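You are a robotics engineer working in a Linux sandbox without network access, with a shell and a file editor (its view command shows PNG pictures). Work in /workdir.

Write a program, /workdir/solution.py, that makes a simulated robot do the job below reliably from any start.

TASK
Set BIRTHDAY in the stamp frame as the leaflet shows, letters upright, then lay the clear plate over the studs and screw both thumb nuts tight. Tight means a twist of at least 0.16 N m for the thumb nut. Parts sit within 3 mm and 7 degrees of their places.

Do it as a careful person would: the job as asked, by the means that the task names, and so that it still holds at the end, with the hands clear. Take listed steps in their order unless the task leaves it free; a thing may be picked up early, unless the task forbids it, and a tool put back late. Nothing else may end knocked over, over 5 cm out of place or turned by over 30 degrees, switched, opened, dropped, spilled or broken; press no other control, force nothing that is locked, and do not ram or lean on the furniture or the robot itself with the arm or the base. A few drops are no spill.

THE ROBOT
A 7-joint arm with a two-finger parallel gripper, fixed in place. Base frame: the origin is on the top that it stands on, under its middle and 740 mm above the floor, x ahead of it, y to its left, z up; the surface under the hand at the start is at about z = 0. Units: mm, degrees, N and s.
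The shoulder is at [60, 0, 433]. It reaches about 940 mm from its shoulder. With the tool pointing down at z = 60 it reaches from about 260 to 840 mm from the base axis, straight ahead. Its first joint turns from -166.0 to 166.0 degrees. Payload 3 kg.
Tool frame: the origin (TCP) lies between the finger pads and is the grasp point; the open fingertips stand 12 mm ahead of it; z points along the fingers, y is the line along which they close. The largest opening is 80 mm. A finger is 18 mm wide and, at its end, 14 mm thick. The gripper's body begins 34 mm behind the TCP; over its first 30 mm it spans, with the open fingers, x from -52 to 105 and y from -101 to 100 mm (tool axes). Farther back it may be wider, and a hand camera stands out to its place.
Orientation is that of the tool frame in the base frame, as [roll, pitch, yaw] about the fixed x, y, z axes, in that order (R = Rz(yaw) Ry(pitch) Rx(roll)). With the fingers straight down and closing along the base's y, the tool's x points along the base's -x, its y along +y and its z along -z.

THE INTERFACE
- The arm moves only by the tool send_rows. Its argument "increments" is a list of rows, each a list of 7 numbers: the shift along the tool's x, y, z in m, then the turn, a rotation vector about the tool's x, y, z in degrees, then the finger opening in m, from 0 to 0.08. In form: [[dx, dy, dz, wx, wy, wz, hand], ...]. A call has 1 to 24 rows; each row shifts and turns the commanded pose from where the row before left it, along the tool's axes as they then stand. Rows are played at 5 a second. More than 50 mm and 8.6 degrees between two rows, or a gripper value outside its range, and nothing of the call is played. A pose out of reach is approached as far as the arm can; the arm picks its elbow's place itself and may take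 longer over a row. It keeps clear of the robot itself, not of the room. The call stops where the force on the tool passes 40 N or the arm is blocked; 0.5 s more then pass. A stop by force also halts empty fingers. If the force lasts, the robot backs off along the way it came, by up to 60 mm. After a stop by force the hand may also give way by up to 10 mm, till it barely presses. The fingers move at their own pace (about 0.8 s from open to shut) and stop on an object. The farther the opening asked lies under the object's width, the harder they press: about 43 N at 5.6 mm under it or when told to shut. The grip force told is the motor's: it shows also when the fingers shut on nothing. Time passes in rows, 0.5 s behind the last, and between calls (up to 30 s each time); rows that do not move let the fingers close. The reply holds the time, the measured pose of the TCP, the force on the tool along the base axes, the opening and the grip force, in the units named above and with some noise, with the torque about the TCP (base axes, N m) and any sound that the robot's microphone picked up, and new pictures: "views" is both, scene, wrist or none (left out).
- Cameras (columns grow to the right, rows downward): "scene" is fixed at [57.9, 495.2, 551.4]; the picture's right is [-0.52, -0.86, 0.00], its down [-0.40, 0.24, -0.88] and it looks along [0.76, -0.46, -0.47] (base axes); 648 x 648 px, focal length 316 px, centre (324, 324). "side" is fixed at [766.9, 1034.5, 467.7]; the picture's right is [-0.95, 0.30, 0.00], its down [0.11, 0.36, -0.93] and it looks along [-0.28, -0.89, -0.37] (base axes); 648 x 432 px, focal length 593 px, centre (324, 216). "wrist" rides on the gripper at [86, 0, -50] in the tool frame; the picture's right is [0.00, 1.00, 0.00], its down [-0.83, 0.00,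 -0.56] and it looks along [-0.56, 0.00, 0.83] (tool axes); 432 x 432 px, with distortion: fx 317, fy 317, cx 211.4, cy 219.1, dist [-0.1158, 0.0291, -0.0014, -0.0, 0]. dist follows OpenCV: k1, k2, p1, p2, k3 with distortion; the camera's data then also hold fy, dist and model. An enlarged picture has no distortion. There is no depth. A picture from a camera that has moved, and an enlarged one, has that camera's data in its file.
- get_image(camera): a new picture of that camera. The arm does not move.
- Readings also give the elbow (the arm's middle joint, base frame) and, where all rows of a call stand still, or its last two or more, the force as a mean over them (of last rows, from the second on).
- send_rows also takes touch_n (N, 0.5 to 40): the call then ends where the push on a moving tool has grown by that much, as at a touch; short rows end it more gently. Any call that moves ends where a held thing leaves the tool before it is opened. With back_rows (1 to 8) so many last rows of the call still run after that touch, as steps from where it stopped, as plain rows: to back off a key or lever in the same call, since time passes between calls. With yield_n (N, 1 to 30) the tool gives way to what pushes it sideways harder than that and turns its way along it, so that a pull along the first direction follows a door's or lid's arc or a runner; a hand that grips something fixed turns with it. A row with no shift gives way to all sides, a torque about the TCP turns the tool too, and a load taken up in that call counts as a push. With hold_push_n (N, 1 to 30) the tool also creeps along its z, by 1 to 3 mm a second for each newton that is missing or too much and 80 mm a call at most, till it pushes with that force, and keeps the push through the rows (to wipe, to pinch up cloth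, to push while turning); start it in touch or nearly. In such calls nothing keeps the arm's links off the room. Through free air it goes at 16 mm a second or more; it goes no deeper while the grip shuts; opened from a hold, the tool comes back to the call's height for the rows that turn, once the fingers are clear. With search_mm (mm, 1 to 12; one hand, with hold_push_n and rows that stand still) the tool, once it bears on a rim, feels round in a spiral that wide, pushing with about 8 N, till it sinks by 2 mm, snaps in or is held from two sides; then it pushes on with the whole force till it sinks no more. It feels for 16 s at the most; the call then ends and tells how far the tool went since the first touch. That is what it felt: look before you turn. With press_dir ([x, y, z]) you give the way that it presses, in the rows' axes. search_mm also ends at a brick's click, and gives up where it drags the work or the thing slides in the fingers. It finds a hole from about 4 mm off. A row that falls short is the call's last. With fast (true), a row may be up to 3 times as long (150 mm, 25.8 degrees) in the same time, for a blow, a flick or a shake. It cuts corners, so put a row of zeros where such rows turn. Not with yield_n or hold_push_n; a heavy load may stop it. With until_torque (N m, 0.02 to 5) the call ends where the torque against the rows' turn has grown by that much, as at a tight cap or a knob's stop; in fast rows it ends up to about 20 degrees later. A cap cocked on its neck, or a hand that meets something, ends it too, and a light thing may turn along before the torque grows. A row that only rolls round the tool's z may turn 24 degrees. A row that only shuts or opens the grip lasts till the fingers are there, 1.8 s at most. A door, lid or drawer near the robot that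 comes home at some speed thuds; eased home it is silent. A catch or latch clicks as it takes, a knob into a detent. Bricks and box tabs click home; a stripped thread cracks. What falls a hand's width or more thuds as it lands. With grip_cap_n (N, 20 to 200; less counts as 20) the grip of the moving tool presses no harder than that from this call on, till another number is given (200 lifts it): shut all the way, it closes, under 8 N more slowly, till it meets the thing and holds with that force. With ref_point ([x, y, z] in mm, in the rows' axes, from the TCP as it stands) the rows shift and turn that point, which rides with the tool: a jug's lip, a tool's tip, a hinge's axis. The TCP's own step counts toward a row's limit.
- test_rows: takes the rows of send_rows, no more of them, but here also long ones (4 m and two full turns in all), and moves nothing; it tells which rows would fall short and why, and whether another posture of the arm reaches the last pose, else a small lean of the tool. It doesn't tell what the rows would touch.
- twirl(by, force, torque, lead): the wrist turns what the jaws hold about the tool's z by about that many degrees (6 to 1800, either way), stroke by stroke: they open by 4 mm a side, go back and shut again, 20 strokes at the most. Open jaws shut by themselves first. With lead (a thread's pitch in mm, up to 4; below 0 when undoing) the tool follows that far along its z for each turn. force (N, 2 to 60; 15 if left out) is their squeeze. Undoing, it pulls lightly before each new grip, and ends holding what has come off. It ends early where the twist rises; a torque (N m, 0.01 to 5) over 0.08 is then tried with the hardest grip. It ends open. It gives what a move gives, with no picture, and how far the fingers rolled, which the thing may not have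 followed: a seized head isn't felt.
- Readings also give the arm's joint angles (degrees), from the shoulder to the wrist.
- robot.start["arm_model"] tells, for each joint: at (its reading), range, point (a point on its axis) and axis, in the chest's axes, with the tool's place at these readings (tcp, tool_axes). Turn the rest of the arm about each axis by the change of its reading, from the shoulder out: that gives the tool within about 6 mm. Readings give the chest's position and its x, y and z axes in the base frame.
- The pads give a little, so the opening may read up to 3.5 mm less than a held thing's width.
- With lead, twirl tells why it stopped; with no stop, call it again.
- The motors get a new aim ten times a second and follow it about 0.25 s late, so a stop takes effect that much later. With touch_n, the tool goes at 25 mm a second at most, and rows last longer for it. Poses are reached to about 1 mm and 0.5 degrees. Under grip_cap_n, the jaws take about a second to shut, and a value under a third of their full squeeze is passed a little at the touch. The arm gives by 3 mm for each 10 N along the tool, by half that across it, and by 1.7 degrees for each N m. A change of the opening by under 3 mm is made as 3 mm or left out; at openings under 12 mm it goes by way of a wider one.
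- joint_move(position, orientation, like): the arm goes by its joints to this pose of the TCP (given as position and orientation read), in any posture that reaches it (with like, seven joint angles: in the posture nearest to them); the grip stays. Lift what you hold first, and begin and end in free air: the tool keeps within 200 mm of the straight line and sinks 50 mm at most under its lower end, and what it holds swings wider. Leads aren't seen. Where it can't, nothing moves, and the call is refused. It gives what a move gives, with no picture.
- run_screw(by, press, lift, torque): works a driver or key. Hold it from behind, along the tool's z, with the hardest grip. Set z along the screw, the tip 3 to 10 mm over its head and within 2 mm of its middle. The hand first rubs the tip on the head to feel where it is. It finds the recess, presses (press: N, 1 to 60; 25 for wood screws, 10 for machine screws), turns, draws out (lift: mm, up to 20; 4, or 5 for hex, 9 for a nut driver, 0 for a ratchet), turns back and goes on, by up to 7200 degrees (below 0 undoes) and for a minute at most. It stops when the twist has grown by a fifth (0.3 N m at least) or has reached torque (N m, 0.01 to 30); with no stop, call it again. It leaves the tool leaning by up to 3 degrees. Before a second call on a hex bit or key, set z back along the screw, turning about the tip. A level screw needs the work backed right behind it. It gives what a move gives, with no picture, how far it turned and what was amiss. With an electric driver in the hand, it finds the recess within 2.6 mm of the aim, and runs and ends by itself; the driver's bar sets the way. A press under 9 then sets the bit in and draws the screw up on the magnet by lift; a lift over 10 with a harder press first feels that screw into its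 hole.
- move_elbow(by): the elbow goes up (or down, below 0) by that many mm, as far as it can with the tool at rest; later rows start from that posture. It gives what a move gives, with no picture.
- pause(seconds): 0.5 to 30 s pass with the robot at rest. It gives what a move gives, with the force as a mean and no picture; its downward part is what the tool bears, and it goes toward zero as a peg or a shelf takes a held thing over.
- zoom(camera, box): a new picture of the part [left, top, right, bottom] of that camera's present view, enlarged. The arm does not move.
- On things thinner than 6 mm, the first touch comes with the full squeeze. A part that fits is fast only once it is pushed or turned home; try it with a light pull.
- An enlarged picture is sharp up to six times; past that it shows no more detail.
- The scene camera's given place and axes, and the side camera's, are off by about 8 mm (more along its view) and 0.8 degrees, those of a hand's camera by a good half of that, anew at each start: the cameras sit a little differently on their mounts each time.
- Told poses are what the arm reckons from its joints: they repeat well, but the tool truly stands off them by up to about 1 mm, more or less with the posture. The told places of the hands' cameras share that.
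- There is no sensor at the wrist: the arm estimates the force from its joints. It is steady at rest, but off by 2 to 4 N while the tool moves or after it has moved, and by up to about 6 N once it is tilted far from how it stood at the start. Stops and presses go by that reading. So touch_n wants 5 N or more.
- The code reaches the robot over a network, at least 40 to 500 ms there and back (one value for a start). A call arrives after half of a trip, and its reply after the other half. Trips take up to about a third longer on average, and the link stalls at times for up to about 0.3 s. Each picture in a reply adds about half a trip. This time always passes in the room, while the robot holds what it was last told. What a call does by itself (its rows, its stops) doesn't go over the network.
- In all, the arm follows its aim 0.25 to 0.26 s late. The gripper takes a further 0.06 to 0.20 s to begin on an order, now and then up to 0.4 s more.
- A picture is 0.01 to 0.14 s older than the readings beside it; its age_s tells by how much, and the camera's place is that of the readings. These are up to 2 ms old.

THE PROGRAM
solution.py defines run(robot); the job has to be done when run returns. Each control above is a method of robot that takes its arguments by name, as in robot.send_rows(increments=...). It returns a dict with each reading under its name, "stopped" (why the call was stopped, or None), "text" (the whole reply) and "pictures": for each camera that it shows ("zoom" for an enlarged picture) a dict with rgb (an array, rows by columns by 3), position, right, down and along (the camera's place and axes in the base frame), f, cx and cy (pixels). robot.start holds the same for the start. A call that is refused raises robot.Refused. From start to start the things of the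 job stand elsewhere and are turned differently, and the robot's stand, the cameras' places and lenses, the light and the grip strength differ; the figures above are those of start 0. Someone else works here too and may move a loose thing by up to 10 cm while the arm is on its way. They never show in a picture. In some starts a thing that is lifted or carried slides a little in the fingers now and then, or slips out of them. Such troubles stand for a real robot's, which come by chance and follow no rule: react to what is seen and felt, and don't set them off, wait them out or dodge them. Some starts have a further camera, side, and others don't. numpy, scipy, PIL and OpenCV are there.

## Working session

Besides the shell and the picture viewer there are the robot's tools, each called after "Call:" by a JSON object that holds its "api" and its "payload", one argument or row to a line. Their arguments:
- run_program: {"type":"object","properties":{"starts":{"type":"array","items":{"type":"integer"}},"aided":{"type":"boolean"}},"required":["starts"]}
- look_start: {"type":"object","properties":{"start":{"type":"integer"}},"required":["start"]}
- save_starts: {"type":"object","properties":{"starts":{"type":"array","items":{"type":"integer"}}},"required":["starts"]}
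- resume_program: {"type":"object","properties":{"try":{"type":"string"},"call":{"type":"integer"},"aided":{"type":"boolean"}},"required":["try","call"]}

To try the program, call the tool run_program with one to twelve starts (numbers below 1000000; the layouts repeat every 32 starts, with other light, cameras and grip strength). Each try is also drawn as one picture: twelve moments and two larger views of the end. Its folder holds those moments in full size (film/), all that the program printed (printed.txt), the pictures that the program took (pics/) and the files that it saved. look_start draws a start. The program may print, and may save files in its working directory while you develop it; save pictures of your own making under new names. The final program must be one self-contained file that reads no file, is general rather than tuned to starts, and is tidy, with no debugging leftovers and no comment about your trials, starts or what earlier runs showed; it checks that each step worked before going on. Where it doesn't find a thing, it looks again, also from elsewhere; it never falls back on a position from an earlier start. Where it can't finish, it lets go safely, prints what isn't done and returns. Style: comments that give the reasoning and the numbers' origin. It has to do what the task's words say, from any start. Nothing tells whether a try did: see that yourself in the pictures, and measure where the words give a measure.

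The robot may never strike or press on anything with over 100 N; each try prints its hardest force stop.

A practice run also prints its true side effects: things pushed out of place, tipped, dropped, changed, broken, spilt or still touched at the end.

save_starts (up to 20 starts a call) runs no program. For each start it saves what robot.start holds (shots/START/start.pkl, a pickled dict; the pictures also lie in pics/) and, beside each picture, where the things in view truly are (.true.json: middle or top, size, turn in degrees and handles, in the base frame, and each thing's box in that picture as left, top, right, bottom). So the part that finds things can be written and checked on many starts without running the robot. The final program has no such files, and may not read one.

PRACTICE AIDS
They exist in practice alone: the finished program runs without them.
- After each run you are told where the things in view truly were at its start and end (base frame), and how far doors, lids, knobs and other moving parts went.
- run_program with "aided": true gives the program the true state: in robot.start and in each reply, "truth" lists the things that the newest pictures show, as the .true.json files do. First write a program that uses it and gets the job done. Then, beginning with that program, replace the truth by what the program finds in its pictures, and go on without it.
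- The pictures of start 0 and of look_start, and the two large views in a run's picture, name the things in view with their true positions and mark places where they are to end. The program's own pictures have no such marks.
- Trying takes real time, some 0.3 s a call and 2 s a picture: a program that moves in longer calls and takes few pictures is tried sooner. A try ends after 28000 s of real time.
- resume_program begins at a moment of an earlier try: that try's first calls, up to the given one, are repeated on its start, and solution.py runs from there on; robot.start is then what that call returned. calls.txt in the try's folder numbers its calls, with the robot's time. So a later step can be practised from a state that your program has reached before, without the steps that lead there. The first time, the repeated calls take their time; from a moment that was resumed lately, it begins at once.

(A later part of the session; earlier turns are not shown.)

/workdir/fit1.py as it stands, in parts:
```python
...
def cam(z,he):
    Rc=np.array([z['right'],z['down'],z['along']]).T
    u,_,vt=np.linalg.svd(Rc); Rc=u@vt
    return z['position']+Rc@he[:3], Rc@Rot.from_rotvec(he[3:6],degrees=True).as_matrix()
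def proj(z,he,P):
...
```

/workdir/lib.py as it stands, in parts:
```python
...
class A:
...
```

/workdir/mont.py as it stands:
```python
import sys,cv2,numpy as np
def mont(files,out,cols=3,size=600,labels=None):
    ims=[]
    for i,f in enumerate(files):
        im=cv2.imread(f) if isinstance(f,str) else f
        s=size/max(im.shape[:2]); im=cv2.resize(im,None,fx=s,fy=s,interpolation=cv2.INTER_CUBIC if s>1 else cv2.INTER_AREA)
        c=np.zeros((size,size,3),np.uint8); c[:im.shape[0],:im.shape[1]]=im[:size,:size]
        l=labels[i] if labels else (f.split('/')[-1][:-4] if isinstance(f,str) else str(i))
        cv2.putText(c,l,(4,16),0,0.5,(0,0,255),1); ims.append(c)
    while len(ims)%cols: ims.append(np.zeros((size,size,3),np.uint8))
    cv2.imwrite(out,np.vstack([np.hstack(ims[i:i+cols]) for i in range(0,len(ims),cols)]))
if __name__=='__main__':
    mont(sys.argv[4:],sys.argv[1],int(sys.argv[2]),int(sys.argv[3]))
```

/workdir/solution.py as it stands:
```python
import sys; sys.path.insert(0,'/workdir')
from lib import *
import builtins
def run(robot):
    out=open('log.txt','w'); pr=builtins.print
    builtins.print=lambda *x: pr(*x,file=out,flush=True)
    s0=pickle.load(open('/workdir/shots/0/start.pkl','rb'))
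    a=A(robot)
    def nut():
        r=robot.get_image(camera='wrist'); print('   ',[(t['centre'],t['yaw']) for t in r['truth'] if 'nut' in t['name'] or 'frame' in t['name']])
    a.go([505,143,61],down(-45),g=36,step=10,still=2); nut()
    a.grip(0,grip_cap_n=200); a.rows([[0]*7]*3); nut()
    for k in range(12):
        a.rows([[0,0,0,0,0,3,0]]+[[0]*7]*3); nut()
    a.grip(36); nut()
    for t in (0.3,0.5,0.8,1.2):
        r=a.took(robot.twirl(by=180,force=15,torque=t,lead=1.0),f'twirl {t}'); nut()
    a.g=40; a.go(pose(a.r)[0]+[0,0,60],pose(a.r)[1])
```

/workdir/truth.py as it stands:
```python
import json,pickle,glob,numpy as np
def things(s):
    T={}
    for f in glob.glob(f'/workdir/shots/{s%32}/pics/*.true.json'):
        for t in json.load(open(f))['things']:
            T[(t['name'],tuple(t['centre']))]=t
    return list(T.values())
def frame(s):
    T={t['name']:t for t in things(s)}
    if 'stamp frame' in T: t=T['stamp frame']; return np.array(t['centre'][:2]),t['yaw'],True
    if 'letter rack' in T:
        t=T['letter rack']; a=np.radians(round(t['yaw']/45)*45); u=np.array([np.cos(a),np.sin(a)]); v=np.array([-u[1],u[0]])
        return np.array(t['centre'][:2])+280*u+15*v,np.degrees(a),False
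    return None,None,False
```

```bash
cd /workdir; mkdir -p src
cat > src/a_base.py <<'E'
"""Sets BIRTHDAY in the stamp frame, lays the clear plate over the studs and tightens both nuts."""
import itertools

import cv2
import numpy as np
from scipy.ndimage import map_coordinates
from scipy.optimize import least_squares
from scipy.spatial.transform import Rotation

# Lengths are in mm and angles in degrees. A pose is a 4 x 4 matrix.

# ---------------------------------------------------------------- the kit
# Sizes are measured on the parts. The frame's axes: x along the row from socket 1 to 8, y away
# from the printed numbers, origin in the middle of its top face.
FRAME_SIZE = (210.0, 44.0, 16.5)
FRAME_TOP = 28.5                    # above the table, when it sits in its holder
HOLDER_RIM = 22.0
SOCKET_SIZE = (13.0, 17.0)
SOCKET_X = (np.arange(8) - 3.5) * 17.0
STUD_X = 86.5
COLLAR_TOP, STUD_TOP = 12.2, 26.7   # above the frame's top

UP = np.array([0.0, 0.0, 1.0])


class Trouble(Exception):
    """A step didn't work; the message tells what was seen or felt."""


# ---------------------------------------------------------------- poses
def pose(at=(0, 0, 0), turn=None):
    T = np.eye(4)
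    T[:3, 3] = at
    if turn is not None:
        T[:3, :3] = turn
    return T


def rot(axis, angle):
    return Rotation.from_euler(axis, angle, degrees=True).as_matrix()


def rotvec(vector):
    return Rotation.from_rotvec(vector, degrees=True).as_matrix()


def turn_between(A, B):
    """The rotation vector from A to B, in A's axes."""
    return Rotation.from_matrix(A[:3, :3].T @ B[:3, :3]).as_rotvec(degrees=True)


def flat(x, y, z, yaw):
    return pose((x, y, z), rot('z', yaw))


def yaw_of(T):
    return np.degrees(np.arctan2(T[1, 0], T[0, 0]))


def shifted(T, by):
    return pose(T[:3, 3] + by, T[:3, :3])


def apply(T, points):
    return np.asarray(points, float) @ T[:3, :3].T + T[:3, 3]


inv = np.linalg.inv
norm = np.linalg.norm


def unit(v):
    return v / np.maximum(norm(v, axis=-1, keepdims=True), 1e-9)


def wrap(angle, low=-180.0):
    return (angle - low) % 360.0 + low


def corners(low, high):
    return np.array(list(itertools.product(*zip(low, high))), float)


# ---------------------------------------------------------------- pictures
class View:
    """A picture and its camera. `mount` corrects the camera's told pose, in its own axes."""

    def __init__(self, picture, mount=None):
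        self.rgb = np.ascontiguousarray(picture['rgb'])
        axes = np.column_stack([picture[k] for k in ('right', 'down', 'along')])
        self.told = pose(picture['position'], Rotation.from_matrix(axes).as_matrix())
        self.T = self.told if mount is None else self.told @ mount
        self.f = picture['f']
        # The told centre counts from a pixel's corner; arrays count from its middle.
        self.centre = np.array([picture['cx'], picture['cy']]) - 0.5
        self.k1, self.k2 = picture.get('dist', (0, 0))[:2]
        self.size = np.array(self.rgb.shape[1::-1])
        self.hidden = np.zeros(self.rgb.shape[:2], np.uint8)   # where the fingers are

    @property
    def eye(self):
        return self.T[:3, 3]

    def project(self, points, T=None):
        T = self.T if T is None else T
        q = (np.asarray(points, float) - T[:3, 3]) @ T[:3, :3]
        xy = q[..., :2] / np.maximum(q[..., 2:], 1.0)
        if self.k1:
            r2 = np.minimum((xy ** 2).sum(-1, keepdims=True), 2.0)
            xy = xy * (1 + self.k1 * r2 + self.k2 * r2 ** 2)
        return xy * self.f + self.centre

    def rays(self, pixels):
        seen = xy = (np.asarray(pixels, float) - self.centre) / self.f
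        for _ in range(8 if self.k1 else 0):
            r2 = (xy ** 2).sum(-1, keepdims=True)
            xy = seen / (1 + self.k1 * r2 + self.k2 * r2 ** 2)
        return np.concatenate([xy, np.ones_like(xy[..., :1])], -1) @ self.T[:3, :3].T

    def on_level(self, pixels, z):
        ray = self.rays(pixels)
        return self.eye + ray * (z - self.eye[2]) / np.minimum(ray[..., 2:], -1e-3)

    def scale(self, point):
        """Pixels per mm at that point."""
        return self.f / max((point - self.eye) @ self.T[:3, 2], 1.0)

    def shows(self, pixels, border=2):
        inside = ((pixels >= border) & (pixels <= self.size - 1 - border)).all(-1)
        at = np.clip(np.round(pixels), 0, self.size - 1).astype(int)
        return inside & (self.hidden[at[..., 1], at[..., 0]] == 0)

    def outline(self, points):
        """Mask of the convex body with these corners."""
        mask = np.zeros_like(self.hidden)
        pixels = np.clip(self.project(points), -5000, 5000)
        cv2.fillConvexPoly(mask, cv2.convexHull(np.round(pixels * 8).astype(np.int32)), 1, shift=3)
        return mask

    def flatten(self, T, half, step, image=None):
        """The plane z = 0 of T as a map, rows along its y and columns along its x, with the
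        mask of what the picture shows of it."""
        image = self.rgb if image is None else image
        x, y = (np.arange(-round(h / step), round(h / step) + 1) * step for h in half)
        grid = np.stack(np.broadcast_arrays(x[None, :], y[:, None], 0.0), -1)
        pixels = self.project(apply(T, grid)).astype(np.float32)
        blur = 0.4 * step * self.scale(T[:3, 3])
        if 0.6 < blur < 6:
            image = cv2.GaussianBlur(image, (0, 0), blur)
        return (cv2.remap(image, pixels, None, cv2.INTER_LINEAR, borderMode=cv2.BORDER_REPLICATE),
                self.shows(pixels, 0))


def edge_offsets(view, image, points, tangents, outward, reach, signed):
    """Looks across model edges, `reach` mm either way, for the sharpest step in `image`.

    With `signed`, only steps that get brighter going outward count. Returns which points found
    one, where it lies, the pixel normals and the steps' strength."""
    at = view.project(points)
    along = unit(view.project(points + 0.1 * tangents) - at)
    normal = along[:, ::-1] * (1, -1)
    normal *= np.where(((view.project(points + 0.1 * outward) - at) * normal).sum(1) < 0, -1, 1)[:, None]
    span = max(2.5, reach * view.scale(points.mean(0)))
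    steps = np.arange(-np.ceil(span * 2) - 2, np.ceil(span * 2) + 3) / 2
    line = at[:, None] + steps[None, :, None] * normal[:, None]
    # Five parallel lines are averaged against the grain of the picture.
    wide = (line[None] + np.arange(-2, 3)[:, None, None, None] * along[None, :, None]).astype(np.float32)
    values = np.mean([cv2.remap(image, w, None, cv2.INTER_LINEAR, borderMode=cv2.BORDER_REPLICATE)
                      for w in wide], 0).reshape(len(at), len(steps), -1)
    slope = np.gradient(cv2.GaussianBlur(values, (7, 1), 1.4).reshape(values.shape), axis=1) * 2
    slope = slope[..., 0] if signed else norm(slope, axis=2)
    # Of two like steps the nearer one wins.
    best = (slope * (1 - 0.4 * (steps / steps[-1]) ** 2))[:, 2:-2].argmax(1) + 2
    rows = np.arange(len(at))
    for _ in range(2):
        best = np.clip(best + np.sign(slope[rows, best + 1] - slope[rows, best - 1]).astype(int)
                       * (np.maximum(slope[rows, best + 1], slope[rows, best - 1]) > slope[rows, best]),
                       1, len(steps) - 2)
    before, peak, after = (slope[rows, best + k] for k in (-1, 0, 1))
    shift = steps[best] + np.clip(0.25 * (after - before) / np.maximum(2 * peak - before - after, 1e-6), -0.5, 0.5)
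    found = at + shift[:, None] * normal
    ok = (peak >= np.maximum(before, after)) & (peak > 0) & view.shows(at, 4) & view.shows(found, 4)
    return ok, found, normal, peak


def log_image(view):
    """Log colours: a step between two surfaces is then as strong in shade as in light."""
    return np.log(view.rgb.astype(np.float32) + 12)
E
cat > src/b_arm.py <<'E'


# ---------------------------------------------------------------- the arm
SHOULDER = np.array([60.0, 0.0, 433.0])
ARM_LENGTH = 712.0      # shoulder to wrist: 719 stretched out, by the arm model, less a reserve
WRIST_BACK, WRIST_ASIDE = 207.0, 88.0   # the wrist's place from the TCP, by the arm model
ROLL_RANGE = (-200.0, 110.0)            # the last joint's range, less 9 degrees a side
CAMERA = np.array([86.0, 0.0, -50.0])   # in the tool's axes
DOWN = np.diag([-1.0, 1.0, -1.0])       # fingers down, camera towards the base's -x


def azimuth(point):
    return np.degrees(np.arctan2(point[1] - SHOULDER[1], point[0] - SHOULDER[0]))


def radius(point):
    return norm(point[:2] - SHOULDER[:2])


def polar(r, angle, z):
    return np.array([*(SHOULDER[:2] + r * rot('z', angle)[:2, 0]), z])


def within(point, near, far):
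    """The point, moved towards or away from the first joint's axis into that ring."""
    return polar(np.clip(radius(point), near, far), azimuth(point), point[2])


def hand(yaw, pitch=0.0):
    """The tool's axes: the camera looks towards `yaw`; `pitch` swings the fingers to its side."""
    return rot('z', yaw) @ DOWN @ rot('y', pitch)


def lean_and_roll(T):
    """Splits the tool's axes into a lean from the vertical and about the last joint's angle."""
    axis = np.cross(-UP, T[:3, 2])
    lean = unit(axis) * np.degrees(np.arctan2(norm(axis), -T[2, 2]))
    yaw = yaw_of(rotvec(-lean) @ T[:3, :3] @ DOWN)
    # The gap in the joint's range lies round 135 degrees.
    return lean, wrap(azimuth(T[:3, 3]) - yaw, -225.0)


def wrist_of(T):
    """Where the wrist is when it stands aside towards the shoulder, as in a long reach."""
    axis = T[:3, 2]
    back = T[:3, 3] - WRIST_BACK * axis
    # Close to the base the offset still points at the first joint's axis, not up.
    aim = np.array([*SHOULDER[:2], back[2] + 0.25 * (SHOULDER[2] - back[2])]) - back
    return back + WRIST_ASIDE * unit(aim - (aim @ axis) * axis)


def in_reach(T):
    wrist = wrist_of(T)
    return (norm(wrist - SHOULDER) < ARM_LENGTH and radius(wrist) > 105
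            and ROLL_RANGE[0] < lean_and_roll(T)[1] < ROLL_RANGE[1])


def line(A, B, step):
    """Poses on the straight way from A to B, at most `step` mm and 6 degrees apart."""
    turn, way = turn_between(A, B), B[:3, 3] - A[:3, 3]
    n = int(max(1, np.ceil(norm(way) / step), np.ceil(norm(turn) / 6)))
    return [pose(A[:3, 3] + way * k / n, A[:3, :3] @ rotvec(turn * k / n)) for k in range(1, n + 1)]


def arc(A, B):
    """Poses from A to B round the base, with the last joint kept off the gap in its range."""
    def coordinates(T):
        lean, roll = lean_and_roll(T)
        angle = azimuth(T[:3, 3])
        return np.array([radius(T[:3, 3]), angle, T[2, 3], roll, *(rot('z', -angle) @ lean)])

    a, b = coordinates(A), coordinates(B)
    d = b - a
    length = norm([d[0], np.radians(d[1]) * max(a[0], b[0]), d[2]])
    # A row may hold 50 mm and 8.6 degrees; the sine's middle is 1.3 times as fast as its mean.
    n = int(np.ceil(1.3 * max(0.5, length / 46, (abs(d[1] - d[3]) + norm(d[4:]) * (1 + abs(d[1]) / 57)) / 8)))
    poses = []
    for t in np.arange(1, n + 1) / n:
        c = a + d * (t - 0.3 * np.sin(2 * np.pi * t) / (2 * np.pi))
        poses.append(pose(polar(*c[:3]), rotvec(rot('z', c[1]) @ c[4:]) @ hand(c[1] - c[3])))
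    return poses


def finger_corners(gap, side, grow=0.0):
    """One finger as two convex bodies in the tool's axes: its tip, and the shank that spreads."""
    y = gap / 2
    tip = corners((-9 - grow, y - grow, -7), (9 + grow, y + 14 + grow, 12 + grow))
    shank = np.vstack([corners((-9 - grow, y + 5 - grow, -5), (9 + grow, y + 14 + grow, -5)),
                       corners((-11 - grow, y + 8 - grow, -37), (11 + grow, y + 26 + grow, -22))])
    return [body * (1, side, 1) for body in (tip, shank)]


class Arm:
    """Sends rows, keeps track of the commanded pose, and takes the hand camera's pictures."""

    def __init__(self, robot):
        self.robot = robot
        self.mount = np.eye(4)
        self.opening = 80.0
        self.note(robot.start)
        self.aim = self.T
        picture = robot.start['pictures']['wrist']
        self.lens = {k: v for k, v in picture.items() if k != 'rgb'}
        self.blank = View(picture)
        self.camera = inv(self.T) @ self.blank.told     # its told pose in the tool's axes

    def note(self, reply):
        self.reply = reply
        self.T = pose(reply['position'], rot('xyz', reply['orientation']))
        self.gap = reply['finger_gap']
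        self.stop = reply['stopped']

    def rows(self, poses):
        rows, last = [], self.aim
        for T in poses:
            shift = last[:3, :3].T @ (T[:3, 3] - last[:3, 3]) / 1000
            rows.append([float(v) for v in (*shift, *turn_between(last, T), self.opening / 1000)])
            last = T
        return rows

    def play(self, poses, opening=None, **options):
        """Goes through the poses. Returns False where the robot stopped on the way."""
        if opening is not None:
            self.opening = float(np.clip(opening, 0, 80))
        calls = int(np.ceil(len(poses) / 24))
        for part in np.array_split(np.arange(len(poses)), calls):
            self.note(self.robot.send_rows(increments=self.rows([poses[i] for i in part]), **options))
            if self.stop:
                self.aim = self.T
                return False
            self.aim = poses[part[-1]]
        return True

    def straight(self, T, step=20.0, rest=0, **options):
        return self.play(line(self.aim, T, step) + [T] * rest, **options)

    def grip(self, opening, **options):
        return self.play([self.aim], opening, **options)

    def seen(self, picture):
        view = View(picture, self.mount)
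        for side in (-1, 1):
            for body in finger_corners(self.gap, side, 0.7 if self.calibrated else 5.0):
                view.hidden |= view.outline(apply(self.T, body))
        return view

    @property
    def calibrated(self):
        return not np.array_equal(self.mount, np.eye(4))

    def picture(self):
        return self.seen(self.robot.get_image(camera='wrist')['pictures']['wrist'])

    def zoom(self, points, margin):
        """An enlarged picture of these points and `margin` mm round them, or None."""
        points = np.atleast_2d(points)
        camera = self.T @ self.camera @ self.mount
        pixels = self.blank.project(points, camera)
        spare = margin * self.blank.f / max(np.mean((points - camera[:3, 3]) @ camera[:3, 2]), 30)
        size = self.blank.size
        low, high = np.clip(pixels.min(0) - spare, 0, size), np.clip(pixels.max(0) + spare, 0, size)
        if (high - low).min() < 8:
            return None
        # An enlargement is sharp up to six times.
        half = max((high - low).max(), size[0] / 6) / 2
        middle = np.clip((low + high) / 2, half, size - half)
        box = [int(round(v)) for v in (*(middle - half), *(middle + half))]
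        return self.seen(self.robot.zoom(camera='wrist', box=box)['pictures']['zoom'])


def looking_at(point, axes, distance, slant):
    """The tool pose from which the camera sees the point `slant` degrees off the fingers' way."""
    return pose(point - axes @ (CAMERA + distance * rot('y', -slant)[:, 2]), axes)
E
cat > src/c_frame.py <<'E'


# ---------------------------------------------------------------- seeing the frame
def rectangle_edges(x, width, depth, z=0.0, spacing=2.0, inset=1.8):
    """Points on a level rectangle's sides, with their tangents and outward normals."""
    rows = []
    for side in (-1, 1):
        for t in np.linspace(inset - width / 2, width / 2 - inset, int(width / spacing)):
            rows.append((x + t, side * depth / 2, z, 1, 0, 0, 0, side, 0))
        for t in np.linspace(inset - depth / 2, depth / 2 - inset, int(depth / spacing)):
            rows.append((x + side * width / 2, t, z, 0, 1, 0, side, 0, 0))
    return np.array(rows, float).reshape(-1, 3, 3)


# The rims are rounded, so that a socket looks 0.1 mm smaller than it is.
SOCKET_EDGES = [rectangle_edges(x, SOCKET_SIZE[0] - 0.1, SOCKET_SIZE[1] - 0.1) for x in SOCKET_X]


def placed_edges(T, edges):
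    return apply(T, edges[:, 0]), edges[:, 1] @ T[:3, :3].T, edges[:, 2] @ T[:3, :3].T


def pattern_matches(image, shown, pattern, angles, count):
    """The best matches of a pattern, a function of x and y in cells that is NaN outside it, on a
    map. Returns (correlation, column, row, angle), best first."""
    shown = shown.astype(np.float32)
    image = (image - np.median(image[shown > 0])) * shown
    paint, reach = pattern
    y, x = np.mgrid[-reach:reach + 1, -reach:reach + 1]
    best, best_angle = np.full(image.shape, -1.0), np.zeros(image.shape)

    def total(values, kernel):
        return cv2.filter2D(values, -1, kernel, borderType=cv2.BORDER_CONSTANT)

    for angle in angles:
        c, s = rot('z', angle)[:2, 0]
        kernel = paint(c * x + s * y, c * y - s * x)
        inside = np.isfinite(kernel).astype(np.float32)
        kernel = np.nan_to_num(kernel - np.nanmean(kernel)).astype(np.float32)
        n = inside.sum()
        spread = np.maximum(total(image ** 2, inside) - total(image, inside) ** 2 / n, 0.01 * n)
        score = total(image, kernel) / np.sqrt(spread * (kernel ** 2).sum()) * shown
        best_angle[score > best] = angle
        best = np.maximum(best, score)
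    found = []
    for _ in range(count):
        row, column = np.unravel_index(best.argmax(), best.shape)
        found.append((best[row, column], column, row, best_angle[row, column]))
        cv2.circle(best, (int(column), int(row)), reach, -1, -1)
    return found


def frame_pattern(step, sockets):
    """Log brightness from above: a wooden bar with a dark row of holes, in a black holder."""
    def paint(x, y):
        x, y = abs(x) * step, abs(y) * step
        holes = (y < 8.5) & (x < 66)
        if sockets:
            value = np.where(holes & (abs(x % 17 - 8.5) < 6.5), -1.0, 0.0)
            return np.where((x < 78) & (y < 20), value, np.nan)
        value = np.where((x < 105) & (y < 22), np.where(holes, -1.1, -0.2), -1.1)
        value = np.where((x < 116) & (y < 33), value, 0.0)
        return np.where((x < 120) & (y < 48), value, np.nan)

    return paint, int((82 if sockets else 130) / step)


def frame_candidates(view, middle, half):
    """Places in a wide picture that look like the frame in its holder."""
    step = 3.0
    level = pose((*middle[:2], FRAME_TOP - 3))
    image, shown = view.flatten(level, (half, half), step, log_image(view)[..., 0])
    if shown.sum() < 2000:
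        return []
    matches = pattern_matches(image, shown, frame_pattern(step, False), range(0, 180, 6), 2)
    centre = len(image) // 2
    return [flat(middle[0] + (column - centre) * step, middle[1] + (row - centre) * step, FRAME_TOP, angle)
            for score, column, row, angle in matches if score > 0.45]


def match_sockets(view, guess, slack, turn):
    """Finds the row of sockets within `slack` mm and `turn` degrees of the guess."""
    step = 1.0
    image, shown = view.flatten(guess, (84 + slack, 30 + slack), step, log_image(view)[..., 0])
    if shown.mean() < 0.3:
        return None
    score, column, row, angle = pattern_matches(
        image, shown, frame_pattern(step, True), np.arange(-turn, turn + 1, 1.5), 1)[0]
    if score < 0.6:
        return None
    return guess @ flat((column - image.shape[1] // 2) * step, (row - len(image) // 2) * step, 0, angle)


def numbers_in_front(views, T):
    """The frame's pose, turned so that the printed numbers lie at -y."""
    ink = 0.0
    for view in views:
        image, shown = view.flatten(T, (64, 19), 0.25, log_image(view)[..., 0])
        # The numbers stand 11 to 19 mm from the middle; bare wood is even at their size.
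        detail = np.maximum(cv2.GaussianBlur(image, (0, 0), 8) - cv2.GaussianBlur(image, (0, 0), 1), 0)
        both = shown[:28] & shown[::-1][:28]
        ink += ((detail[:28] - detail[::-1][:28]) * both).sum()
    return T if ink > 0 else T @ flat(0, 0, 0, 180)


def fit_mount(views, T):
    """Fits the frame's pose and the camera's true mounting to views from several sides.

    Returns the two poses and the mean miss in mm."""
    edges = np.vstack(SOCKET_EDGES)
    images = [np.ascontiguousarray(log_image(view)[..., 0]) for view, _ in views]
    sightings = []
    # Each view first finds the edges by itself, starting from its own match.
    for (view, guess), image in zip(views, images):
        for reach in (2.0, 1.2, 0.6):
            ok, found, normal, strength = edge_offsets(view, image, *placed_edges(guess, edges), reach, True)
            ok &= strength > 0.03
            points, found, normal = edges[ok, 0], found[ok], normal[ok]

            def misses(x):
                moved = guess @ pose(x[:3], rotvec(x[3:]))
                return np.r_[((view.project(apply(moved, points)) - found) * normal).sum(1), x / 10]

            x = least_squares(misses, np.zeros(6), loss='cauchy').x
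            guess = guess @ pose(x[:3], rotvec(x[3:]))
        sightings.append((view, points, found, normal, view.scale(T[:3, 3])))

    def unpack(x):
        return T @ flat(*x[:4]), pose(x[4:7], rotvec(x[7:]))

    def misses(x):
        frame, mount = unpack(x)
        parts = [((view.project(apply(frame, points), view.told @ mount) - found) * normal).sum(1) / scale
                 for view, points, found, normal, scale in sightings]
        # A pose is told to some 0.3 mm, which a view's points share: hence the heavy weight on
        # the frame's known height.
        return np.concatenate(parts + [np.full(60, frame[2, 3] - FRAME_TOP)])

    fit = least_squares(misses, np.zeros(10), loss='soft_l1', f_scale=0.3)
    return (*unpack(fit.x), np.median(abs(fit.fun)))
E
cat > src/dev.py <<'E'


# ---- development harness
import pickle as _pickle, time as _time, traceback as _tb
np.set_printoptions(precision=2, suppress=True, linewidth=170)
_log = None
def dbg(*a):
    print(*a, file=_log, flush=True)
def _short(r):
    keys=('clock','position','orientation','wrist_force','moment','finger_gap','finger_force','joint angles','elbow','chest position','chest axes','mean force')
    ex=[l[:150] for l in r['text'].split('\n') if l.split(':')[0] not in keys and not l.startswith(('joints allow','stopped in'))]
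    return f"t{r['clock']} p{r['position']} o{r['orientation']} F{r['wrist_force']} Mz{r['moment'][2]} g{r['finger_gap']}/{r['finger_force']} q{[int(q) for q in r['joint angles']]} {(r['stopped'] or '')[:110]} {ex or ''}"
class Spy:
    def __init__(s, robot): s._r=robot; s.start=robot.start; s.Refused=robot.Refused; s.n=0; s.truth={}; s.last=[]
    def __getattr__(s, name):
        def call(**k):
            r=getattr(s._r,name)(**k); s.n+=1
            if r.get('truth'): s.last=r['truth']
            for t in r.get('truth',[]): s.truth[t['name']]=t
            if 'clock' in r: dbg('   .',s.n,name[:5],len(k.get('increments',[])),{a:b for a,b in k.items() if a!='increments'} or '',_short(r))
            elif name=='test_rows': dbg('   .',s.n,name,r['text'][:300])
            else: dbg('   .',s.n,name)
            return r
        return call
def _dev(robot, f):
    global _log
    _log=open('log.txt','w'); t=_time.time()
    try: f(Spy(robot))
    except Exception:
        dbg(_tb.format_exc()); print(_tb.format_exc()[-400:])
    dbg('real time',int(_time.time()-t),'cpu',int(_time.process_time()))
def keep(name, obj):
    _pickle.dump(obj, open(name+'.pkl','wb'))
def plain(v):
    return dict(vars(v))
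E
cat > src/x_survey.py <<'E'

def job(robot):
    arm=Arm(robot)
    p=arm.T[:3,3]
    arm.straight(shifted(arm.aim,UP*(430-p[2])),40)
    spot=within(arm.aim[:3,3],350,430); frame=None; look=[]
    for roll in (0,55,105,-55,-110,-160,-198):
        T=pose(spot,hand(azimuth(spot)-roll)); arm.play(arc(arm.aim,T)+[T])
        v=arm.picture(); look.append(plain(v))
        for c in frame_candidates(v,spot,700):
            z=arm.zoom(apply(c,[(-105,0,0),(105,0,0)]),35)
            m=z and match_sockets(z,c,25,9)
            dbg('cand',c[:3,3],yaw_of(c),None if m is None else (m[:3,3],yaw_of(m)))
            if m is not None: frame=m; break
        if frame is not None: break
    keep('look',look)
    views=[]; mid=frame[:3,3]
    for roll,pitch,slant in ((90,0,25),(0,25,45),(0,-15,20),(-90,0,25),(-180,0,12),(-180,-20,15)):
        T=looking_at(mid,hand(azimuth(mid)-roll,pitch),230,slant)
        T[:3,3]=within(T[:3,3],300,750)
        for k in range(20):
            if in_reach(T): break
            T[:3,3]=polar(radius(T[:3,3])+(-10 if radius(T[:3,3])>500 else 10),azimuth(T[:3,3]),T[2,3])
        arm.play(arc(arm.aim,T)+[T]*2); dbg('err',arm.T[:3,3]-T[:3,3],turn_between(T,arm.T))
        z=arm.zoom(apply(frame,[(-70,0,0),(70,0,0)]),22)
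        m=z and match_sockets(z,frame,14,3)
        dbg('view',None if m is None else (m[:3,3],yaw_of(m)))
        if m is not None: views.append((z,m))
    frame,arm.mount,miss=fit_mount(views,frame)
    for v,_ in views: v.T=v.told@arm.mount
    frame=numbers_in_front([v for v,_ in views],frame)
    dbg('FRAME',frame[:3,3],yaw_of(frame),'mount',arm.mount[:3,3],turn_between(np.eye(4),arm.mount),'miss',miss)
    keep('calib',([(plain(v),m) for v,m in views],frame,arm.mount))
    arm.straight(shifted(arm.aim,UP*(340-arm.aim[2,3])),40)
    S=[]
    for x,y in ((110,70),(110,-170),(-130,-170),(-130,70),(-370,70),(-370,-170)):
        g=apply(frame,(x,y,-FRAME_TOP))
        T=looking_at(g,hand(azimuth(g),20),410,30); T[:3,3]=within(T[:3,3],340,680)
        arm.play(arc(arm.aim,T)+[T]); dbg('err',arm.T[:3,3]-T[:3,3],turn_between(T,arm.T))
        S.append(plain(arm.picture()))
    keep('survey',(S,frame,arm.mount))
    # close views of every loose part, placed by the saved truth
    import sys; sys.path.insert(0,'/workdir'); import truth,os
    s=int(os.getcwd().split('start')[-1]); C=[]
    for t in truth.things(s):
        if not(('peg' in t['name'] and t['name'][:4] not in('grey','brow')) or 'nut' in t['name'] or 'plate' in t['name']): continue
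        g=np.array(t['centre'],float); vs=[]
        if not arm.play(arc(arm.aim,shifted(arm.aim,UP*max(0,230-arm.aim[2,3])))): return
        for roll in (0,-75) if (t['tilt'] or 'nut' in t['name'] or 'plate' in t['name']) else (0,):
            T=looking_at(g,hand(azimuth(g)-roll),270,25); T[:3,3]=within(T[:3,3],290,770); T[2,3]=215
            arm.play(arc(arm.aim,T)+[T]); z=arm.zoom(g,120 if 'plate' in t['name'] else 40)
            if z: vs.append(plain(z))
        C.append((t,vs))
    keep('close',C)
def run(robot): _dev(robot,job)
E
cat > build.sh <<'E'
#!/bin/bash
# build.sh x_file : dev build
cd /workdir; cat src/[a-m]_*.py src/dev.py src/$1.py > solution.py; python3 -c "import ast;ast.parse(open('solution.py').read())"
E
chmod +x build.sh; ./build.sh x_survey
```

```text
(no output)
```

Call:
{"api": "run_program", "payload": {
  "starts": [12,18]
}}

```text
start 12: the program ran to its end; ended at 124 s after 77 calls; force stops 0; side effects: none; picture: runs/010_start12/film.png
truly, at the start (base frame, mm): teal letter peg middle [382.0, -387.0, 17.0], turned -108.0 degrees; red letter peg middle [427.0, -354.0, 17.0], turned -161.0 degrees; pink letter peg middle [257.0, -241.0, 17.0], turned -109.0 degrees; green letter peg middle [60.0, -664.0, 17.0], turned 113.0 degrees; purple letter peg middle [216.0, -306.0, 17.0], turned -145.0 degrees; yellow letter peg middle [262.0, -341.0, 17.0], turned 129.0 degrees; orange letter peg middle [107.0, -190.0, 17.0], turned 24.0 degrees; blue letter peg middle [71.0, -435.0, 17.0], turned 80.0 degrees; clear clamp plate middle [61.0, -540.0, 21.0], turned 135.0 degrees; thumb nut middle [-44.0, -399.0, 16.0], turned -4.0 degrees; thumb nut middle [19.0, -407.0, 7.0], turned -146.0 degrees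; birthday stamp leaflet middle [-162.0, -536.0, 133.0], turned 134.0 degrees; stamp frame middle [12.0, -302.0, 34.0], turned 135.0 degrees; clamp board middle [22.0, -501.0, 9.0], turned 135.0 degrees; green brush head middle [-295.0, -178.0, 34.0], turned -45.0 degrees; red brush head middle [-329.0, -145.0, 34.0], turned -45.0 degrees
truly, at the end (base frame, mm): teal letter peg middle [382.0, -387.0, 17.0], turned -108.0 degrees; red letter peg middle [427.0, -354.0, 17.0], turned -161.0 degrees; pink letter peg middle [257.0, -241.0, 17.0], turned -109.0 degrees; green letter peg middle [60.0, -664.0, 17.0], turned 113.0 degrees; purple letter peg middle [216.0, -306.0, 17.0], turned -145.0 degrees; yellow letter peg middle [262.0, -341.0, 17.0], turned 129.0 degrees; orange letter peg middle [107.0, -190.0, 17.0], turned 24.0 degrees; blue letter peg middle [71.0, -435.0, 17.0], turned 80.0 degrees; clear clamp plate middle [61.0, -540.0, 21.0], turned 135.0 degrees; thumb nut middle [-44.0, -399.0, 16.0], turned -4.0 degrees; thumb nut middle [19.0, -407.0, 7.0], turned -146.0 degrees; stamp frame middle [12.0, -302.0, 34.0], turned 135.0 degrees; clamp board middle [22.0, -501.0, 9.0], turned 135.0 degrees; birthday stamp leaflet middle [-162.0, -536.0, 133.0], turned 134.0 degrees; grey letter peg middle [198.0, -513.0, 23.0], turned 135.0 degrees; letter rack middle [221.0, -490.0, 9.0], turned 135.0 degrees

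start 18: the program ran to its end; ended at 33 s after 16 calls; force stops 0; side effects: none; picture: runs/010_start18/film.png
truly, at the start (base frame, mm): teal letter peg middle [596.0, 507.0, 17.0], turned 152.0 degrees; red letter peg middle [624.0, 420.0, 17.0], turned -124.0 degrees; pink letter peg middle [310.0, 433.0, 17.0], turned -82.0 degrees; green letter peg middle [572.0, 286.0, 17.0], turned 8.0 degrees; purple letter peg middle [346.0, 307.0, 17.0], turned -97.0 degrees; yellow letter peg middle [432.0, 695.0, 17.0], turned -57.0 degrees; orange letter peg middle [549.0, 405.0, 17.0], turned -172.0 degrees; blue letter peg middle [502.0, 305.0, 17.0], turned 121.0 degrees; clear clamp plate middle [406.0, 567.0, 21.0], turned 46.0 degrees; thumb nut middle [361.0, 618.0, 7.0], turned 135.0 degrees; thumb nut middle [489.0, 585.0, 10.0], turned 13.0 degrees; brown letter peg middle [425.0, 364.0, 23.0], turned 45.0 degrees; letter rack middle [429.0, 416.0, 9.0], turned 45.0 degrees; grey letter peg middle [406.0, 439.0, 23.0], turned 45.0 degrees
truly, at the end (base frame, mm): teal letter peg middle [596.0, 507.0, 17.0], turned 152.0 degrees; red letter peg middle [624.0, 420.0, 17.0], turned -124.0 degrees; pink letter peg middle [310.0, 433.0, 17.0], turned -82.0 degrees; green letter peg middle [572.0, 286.0, 17.0], turned 8.0 degrees; purple letter peg middle [346.0, 307.0, 17.0], turned -97.0 degrees; yellow letter peg middle [432.0, 695.0, 17.0], turned -57.0 degrees; orange letter peg middle [549.0, 405.0, 17.0], turned -172.0 degrees; blue letter peg middle [502.0, 305.0, 17.0], turned 121.0 degrees; clear clamp plate middle [406.0, 567.0, 21.0], turned 46.0 degrees; thumb nut middle [361.0, 618.0, 7.0], turned 135.0 degrees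; thumb nut middle [489.0, 585.0, 10.0], turned 13.0 degrees
Traceback (most recent call last):
  File "solution.py", line 529, in _dev
    try: f(Spy(robot))
         ~^^^^^^^^^^^^
  File "solution.py", line 553, in job
    views=[]; mid=frame[:3,3]
                  ~~~~~^^^^^^
TypeError: 'NoneType' object is not subscriptable
```

```bash
cd /workdir; for R in $(ls -d runs/*/ | tail -2); do echo $R; grep -v '^   \.' $R/log.txt | cut -c1-200; grep 'stopped\|short' $R/log.txt | cut -c1-300; done
```

```text
runs/010_start12/
cand [-665.4 -448.    28.5] 18.0 None
cand [  15.6 -304.    28.5] 138.0 (array([  17.68, -303.18,   28.5 ]), np.float64(135.0))
err [-0.08 -0.07  0.25] [-0.    0.   -0.15]
view (array([   9.2 , -303.18,   28.5 ]), np.float64(135.0))
err [0.27 0.22 0.23] [ 0.02 -0.2  -0.04]
view (array([  13.44, -307.43,   28.5 ]), np.float64(135.0))
err [-0.43  0.02  0.63] [-0.11 -0.    0.34]
view (array([  12.02, -304.6 ,   28.5 ]), np.float64(135.0))
err [ 0.21 -0.37  0.45] [0.1  0.2  0.05]
view (array([  14.85, -301.77,   28.5 ]), np.float64(135.0))
err [ 0.27  0.12 -0.07] [-0.2   0.2   0.05]
view (array([  11.32, -299.65,   28.5 ]), np.float64(135.0))
err [ 0.42 -0.14  0.17] [-0.11 -0.1   0.24]
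view (array([  11.32, -299.65,   28.5 ]), np.float64(135.0))
FRAME [  12.05 -302.57   28.4 ] 134.47020826198624 mount [ 1.25 -2.47  3.3 ] [ 0.39 -0.79  0.61] miss 0.2748633750301367
err [0.11 0.19 0.13] [0.01 0.   0.24]
err [ 0.07  0.69 -0.57] [0.04 0.   0.17]
err [ 0.8   0.56 -0.07] [ 0.11  0.1  -0.04]
err [ 0.72  0.59 -0.27] [ 0.23  0.1  -0.08]
err [ 0.51  1.1  -0.67] [ 0.17 -0.2   0.08]
err [0.   0.31 0.03] [-0.14 -0.1   0.39]
real time 85 cpu 5
runs/010_start18/
Traceback (most recent call last):
  File "solution.py", line 529, in _dev
    try: f(Spy(robot))
         ~^^^^^^^^^^^^
  File "solution.py", line 553, in job
    views=[]; mid=frame[:3,3]
                  ~~~~~^^^^^^
TypeError: 'NoneType' object is not subscriptable

real time 28 cpu 7
```

```bash
cd /workdir; python3 mont.py pics/a.jpg 4 432 runs/010_start18/pics/0*_wrist.png; grep -c . runs/010_start18/log.txt; head -5 runs/010_start18/log.txt | cut -c1-200
```

```text
25
   . 1 send_ 5  t1.6 p[431.0, 103.6, 429.9] o[-180.0, 0.1, -179.9] F[-0.2, 0.1, -2.2] Mz0.01 g79.9/0.1 q[13, -28, 2, 147, 1, 61, 14]  
   . 2 send_ 4  t3.2 p[431.2, 103.6, 429.5] o[-179.9, 0.0, -164.2] F[-0.5, 0.2, -1.5] Mz-0.1 g79.9/0.0 q[15, -28, 0, 147, 0, 61, 0]  
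   . 3 get_image
   . 4 send_ 10  t7.4 p[431.4, 103.9, 429.8] o[-180.0, 0.1, 140.7] F[0.2, -2.2, -0.2] Mz0.06 g79.9/0.0 q[5, -29, 9, 147, 5, 61, 50]  
   . 5 get_image
```

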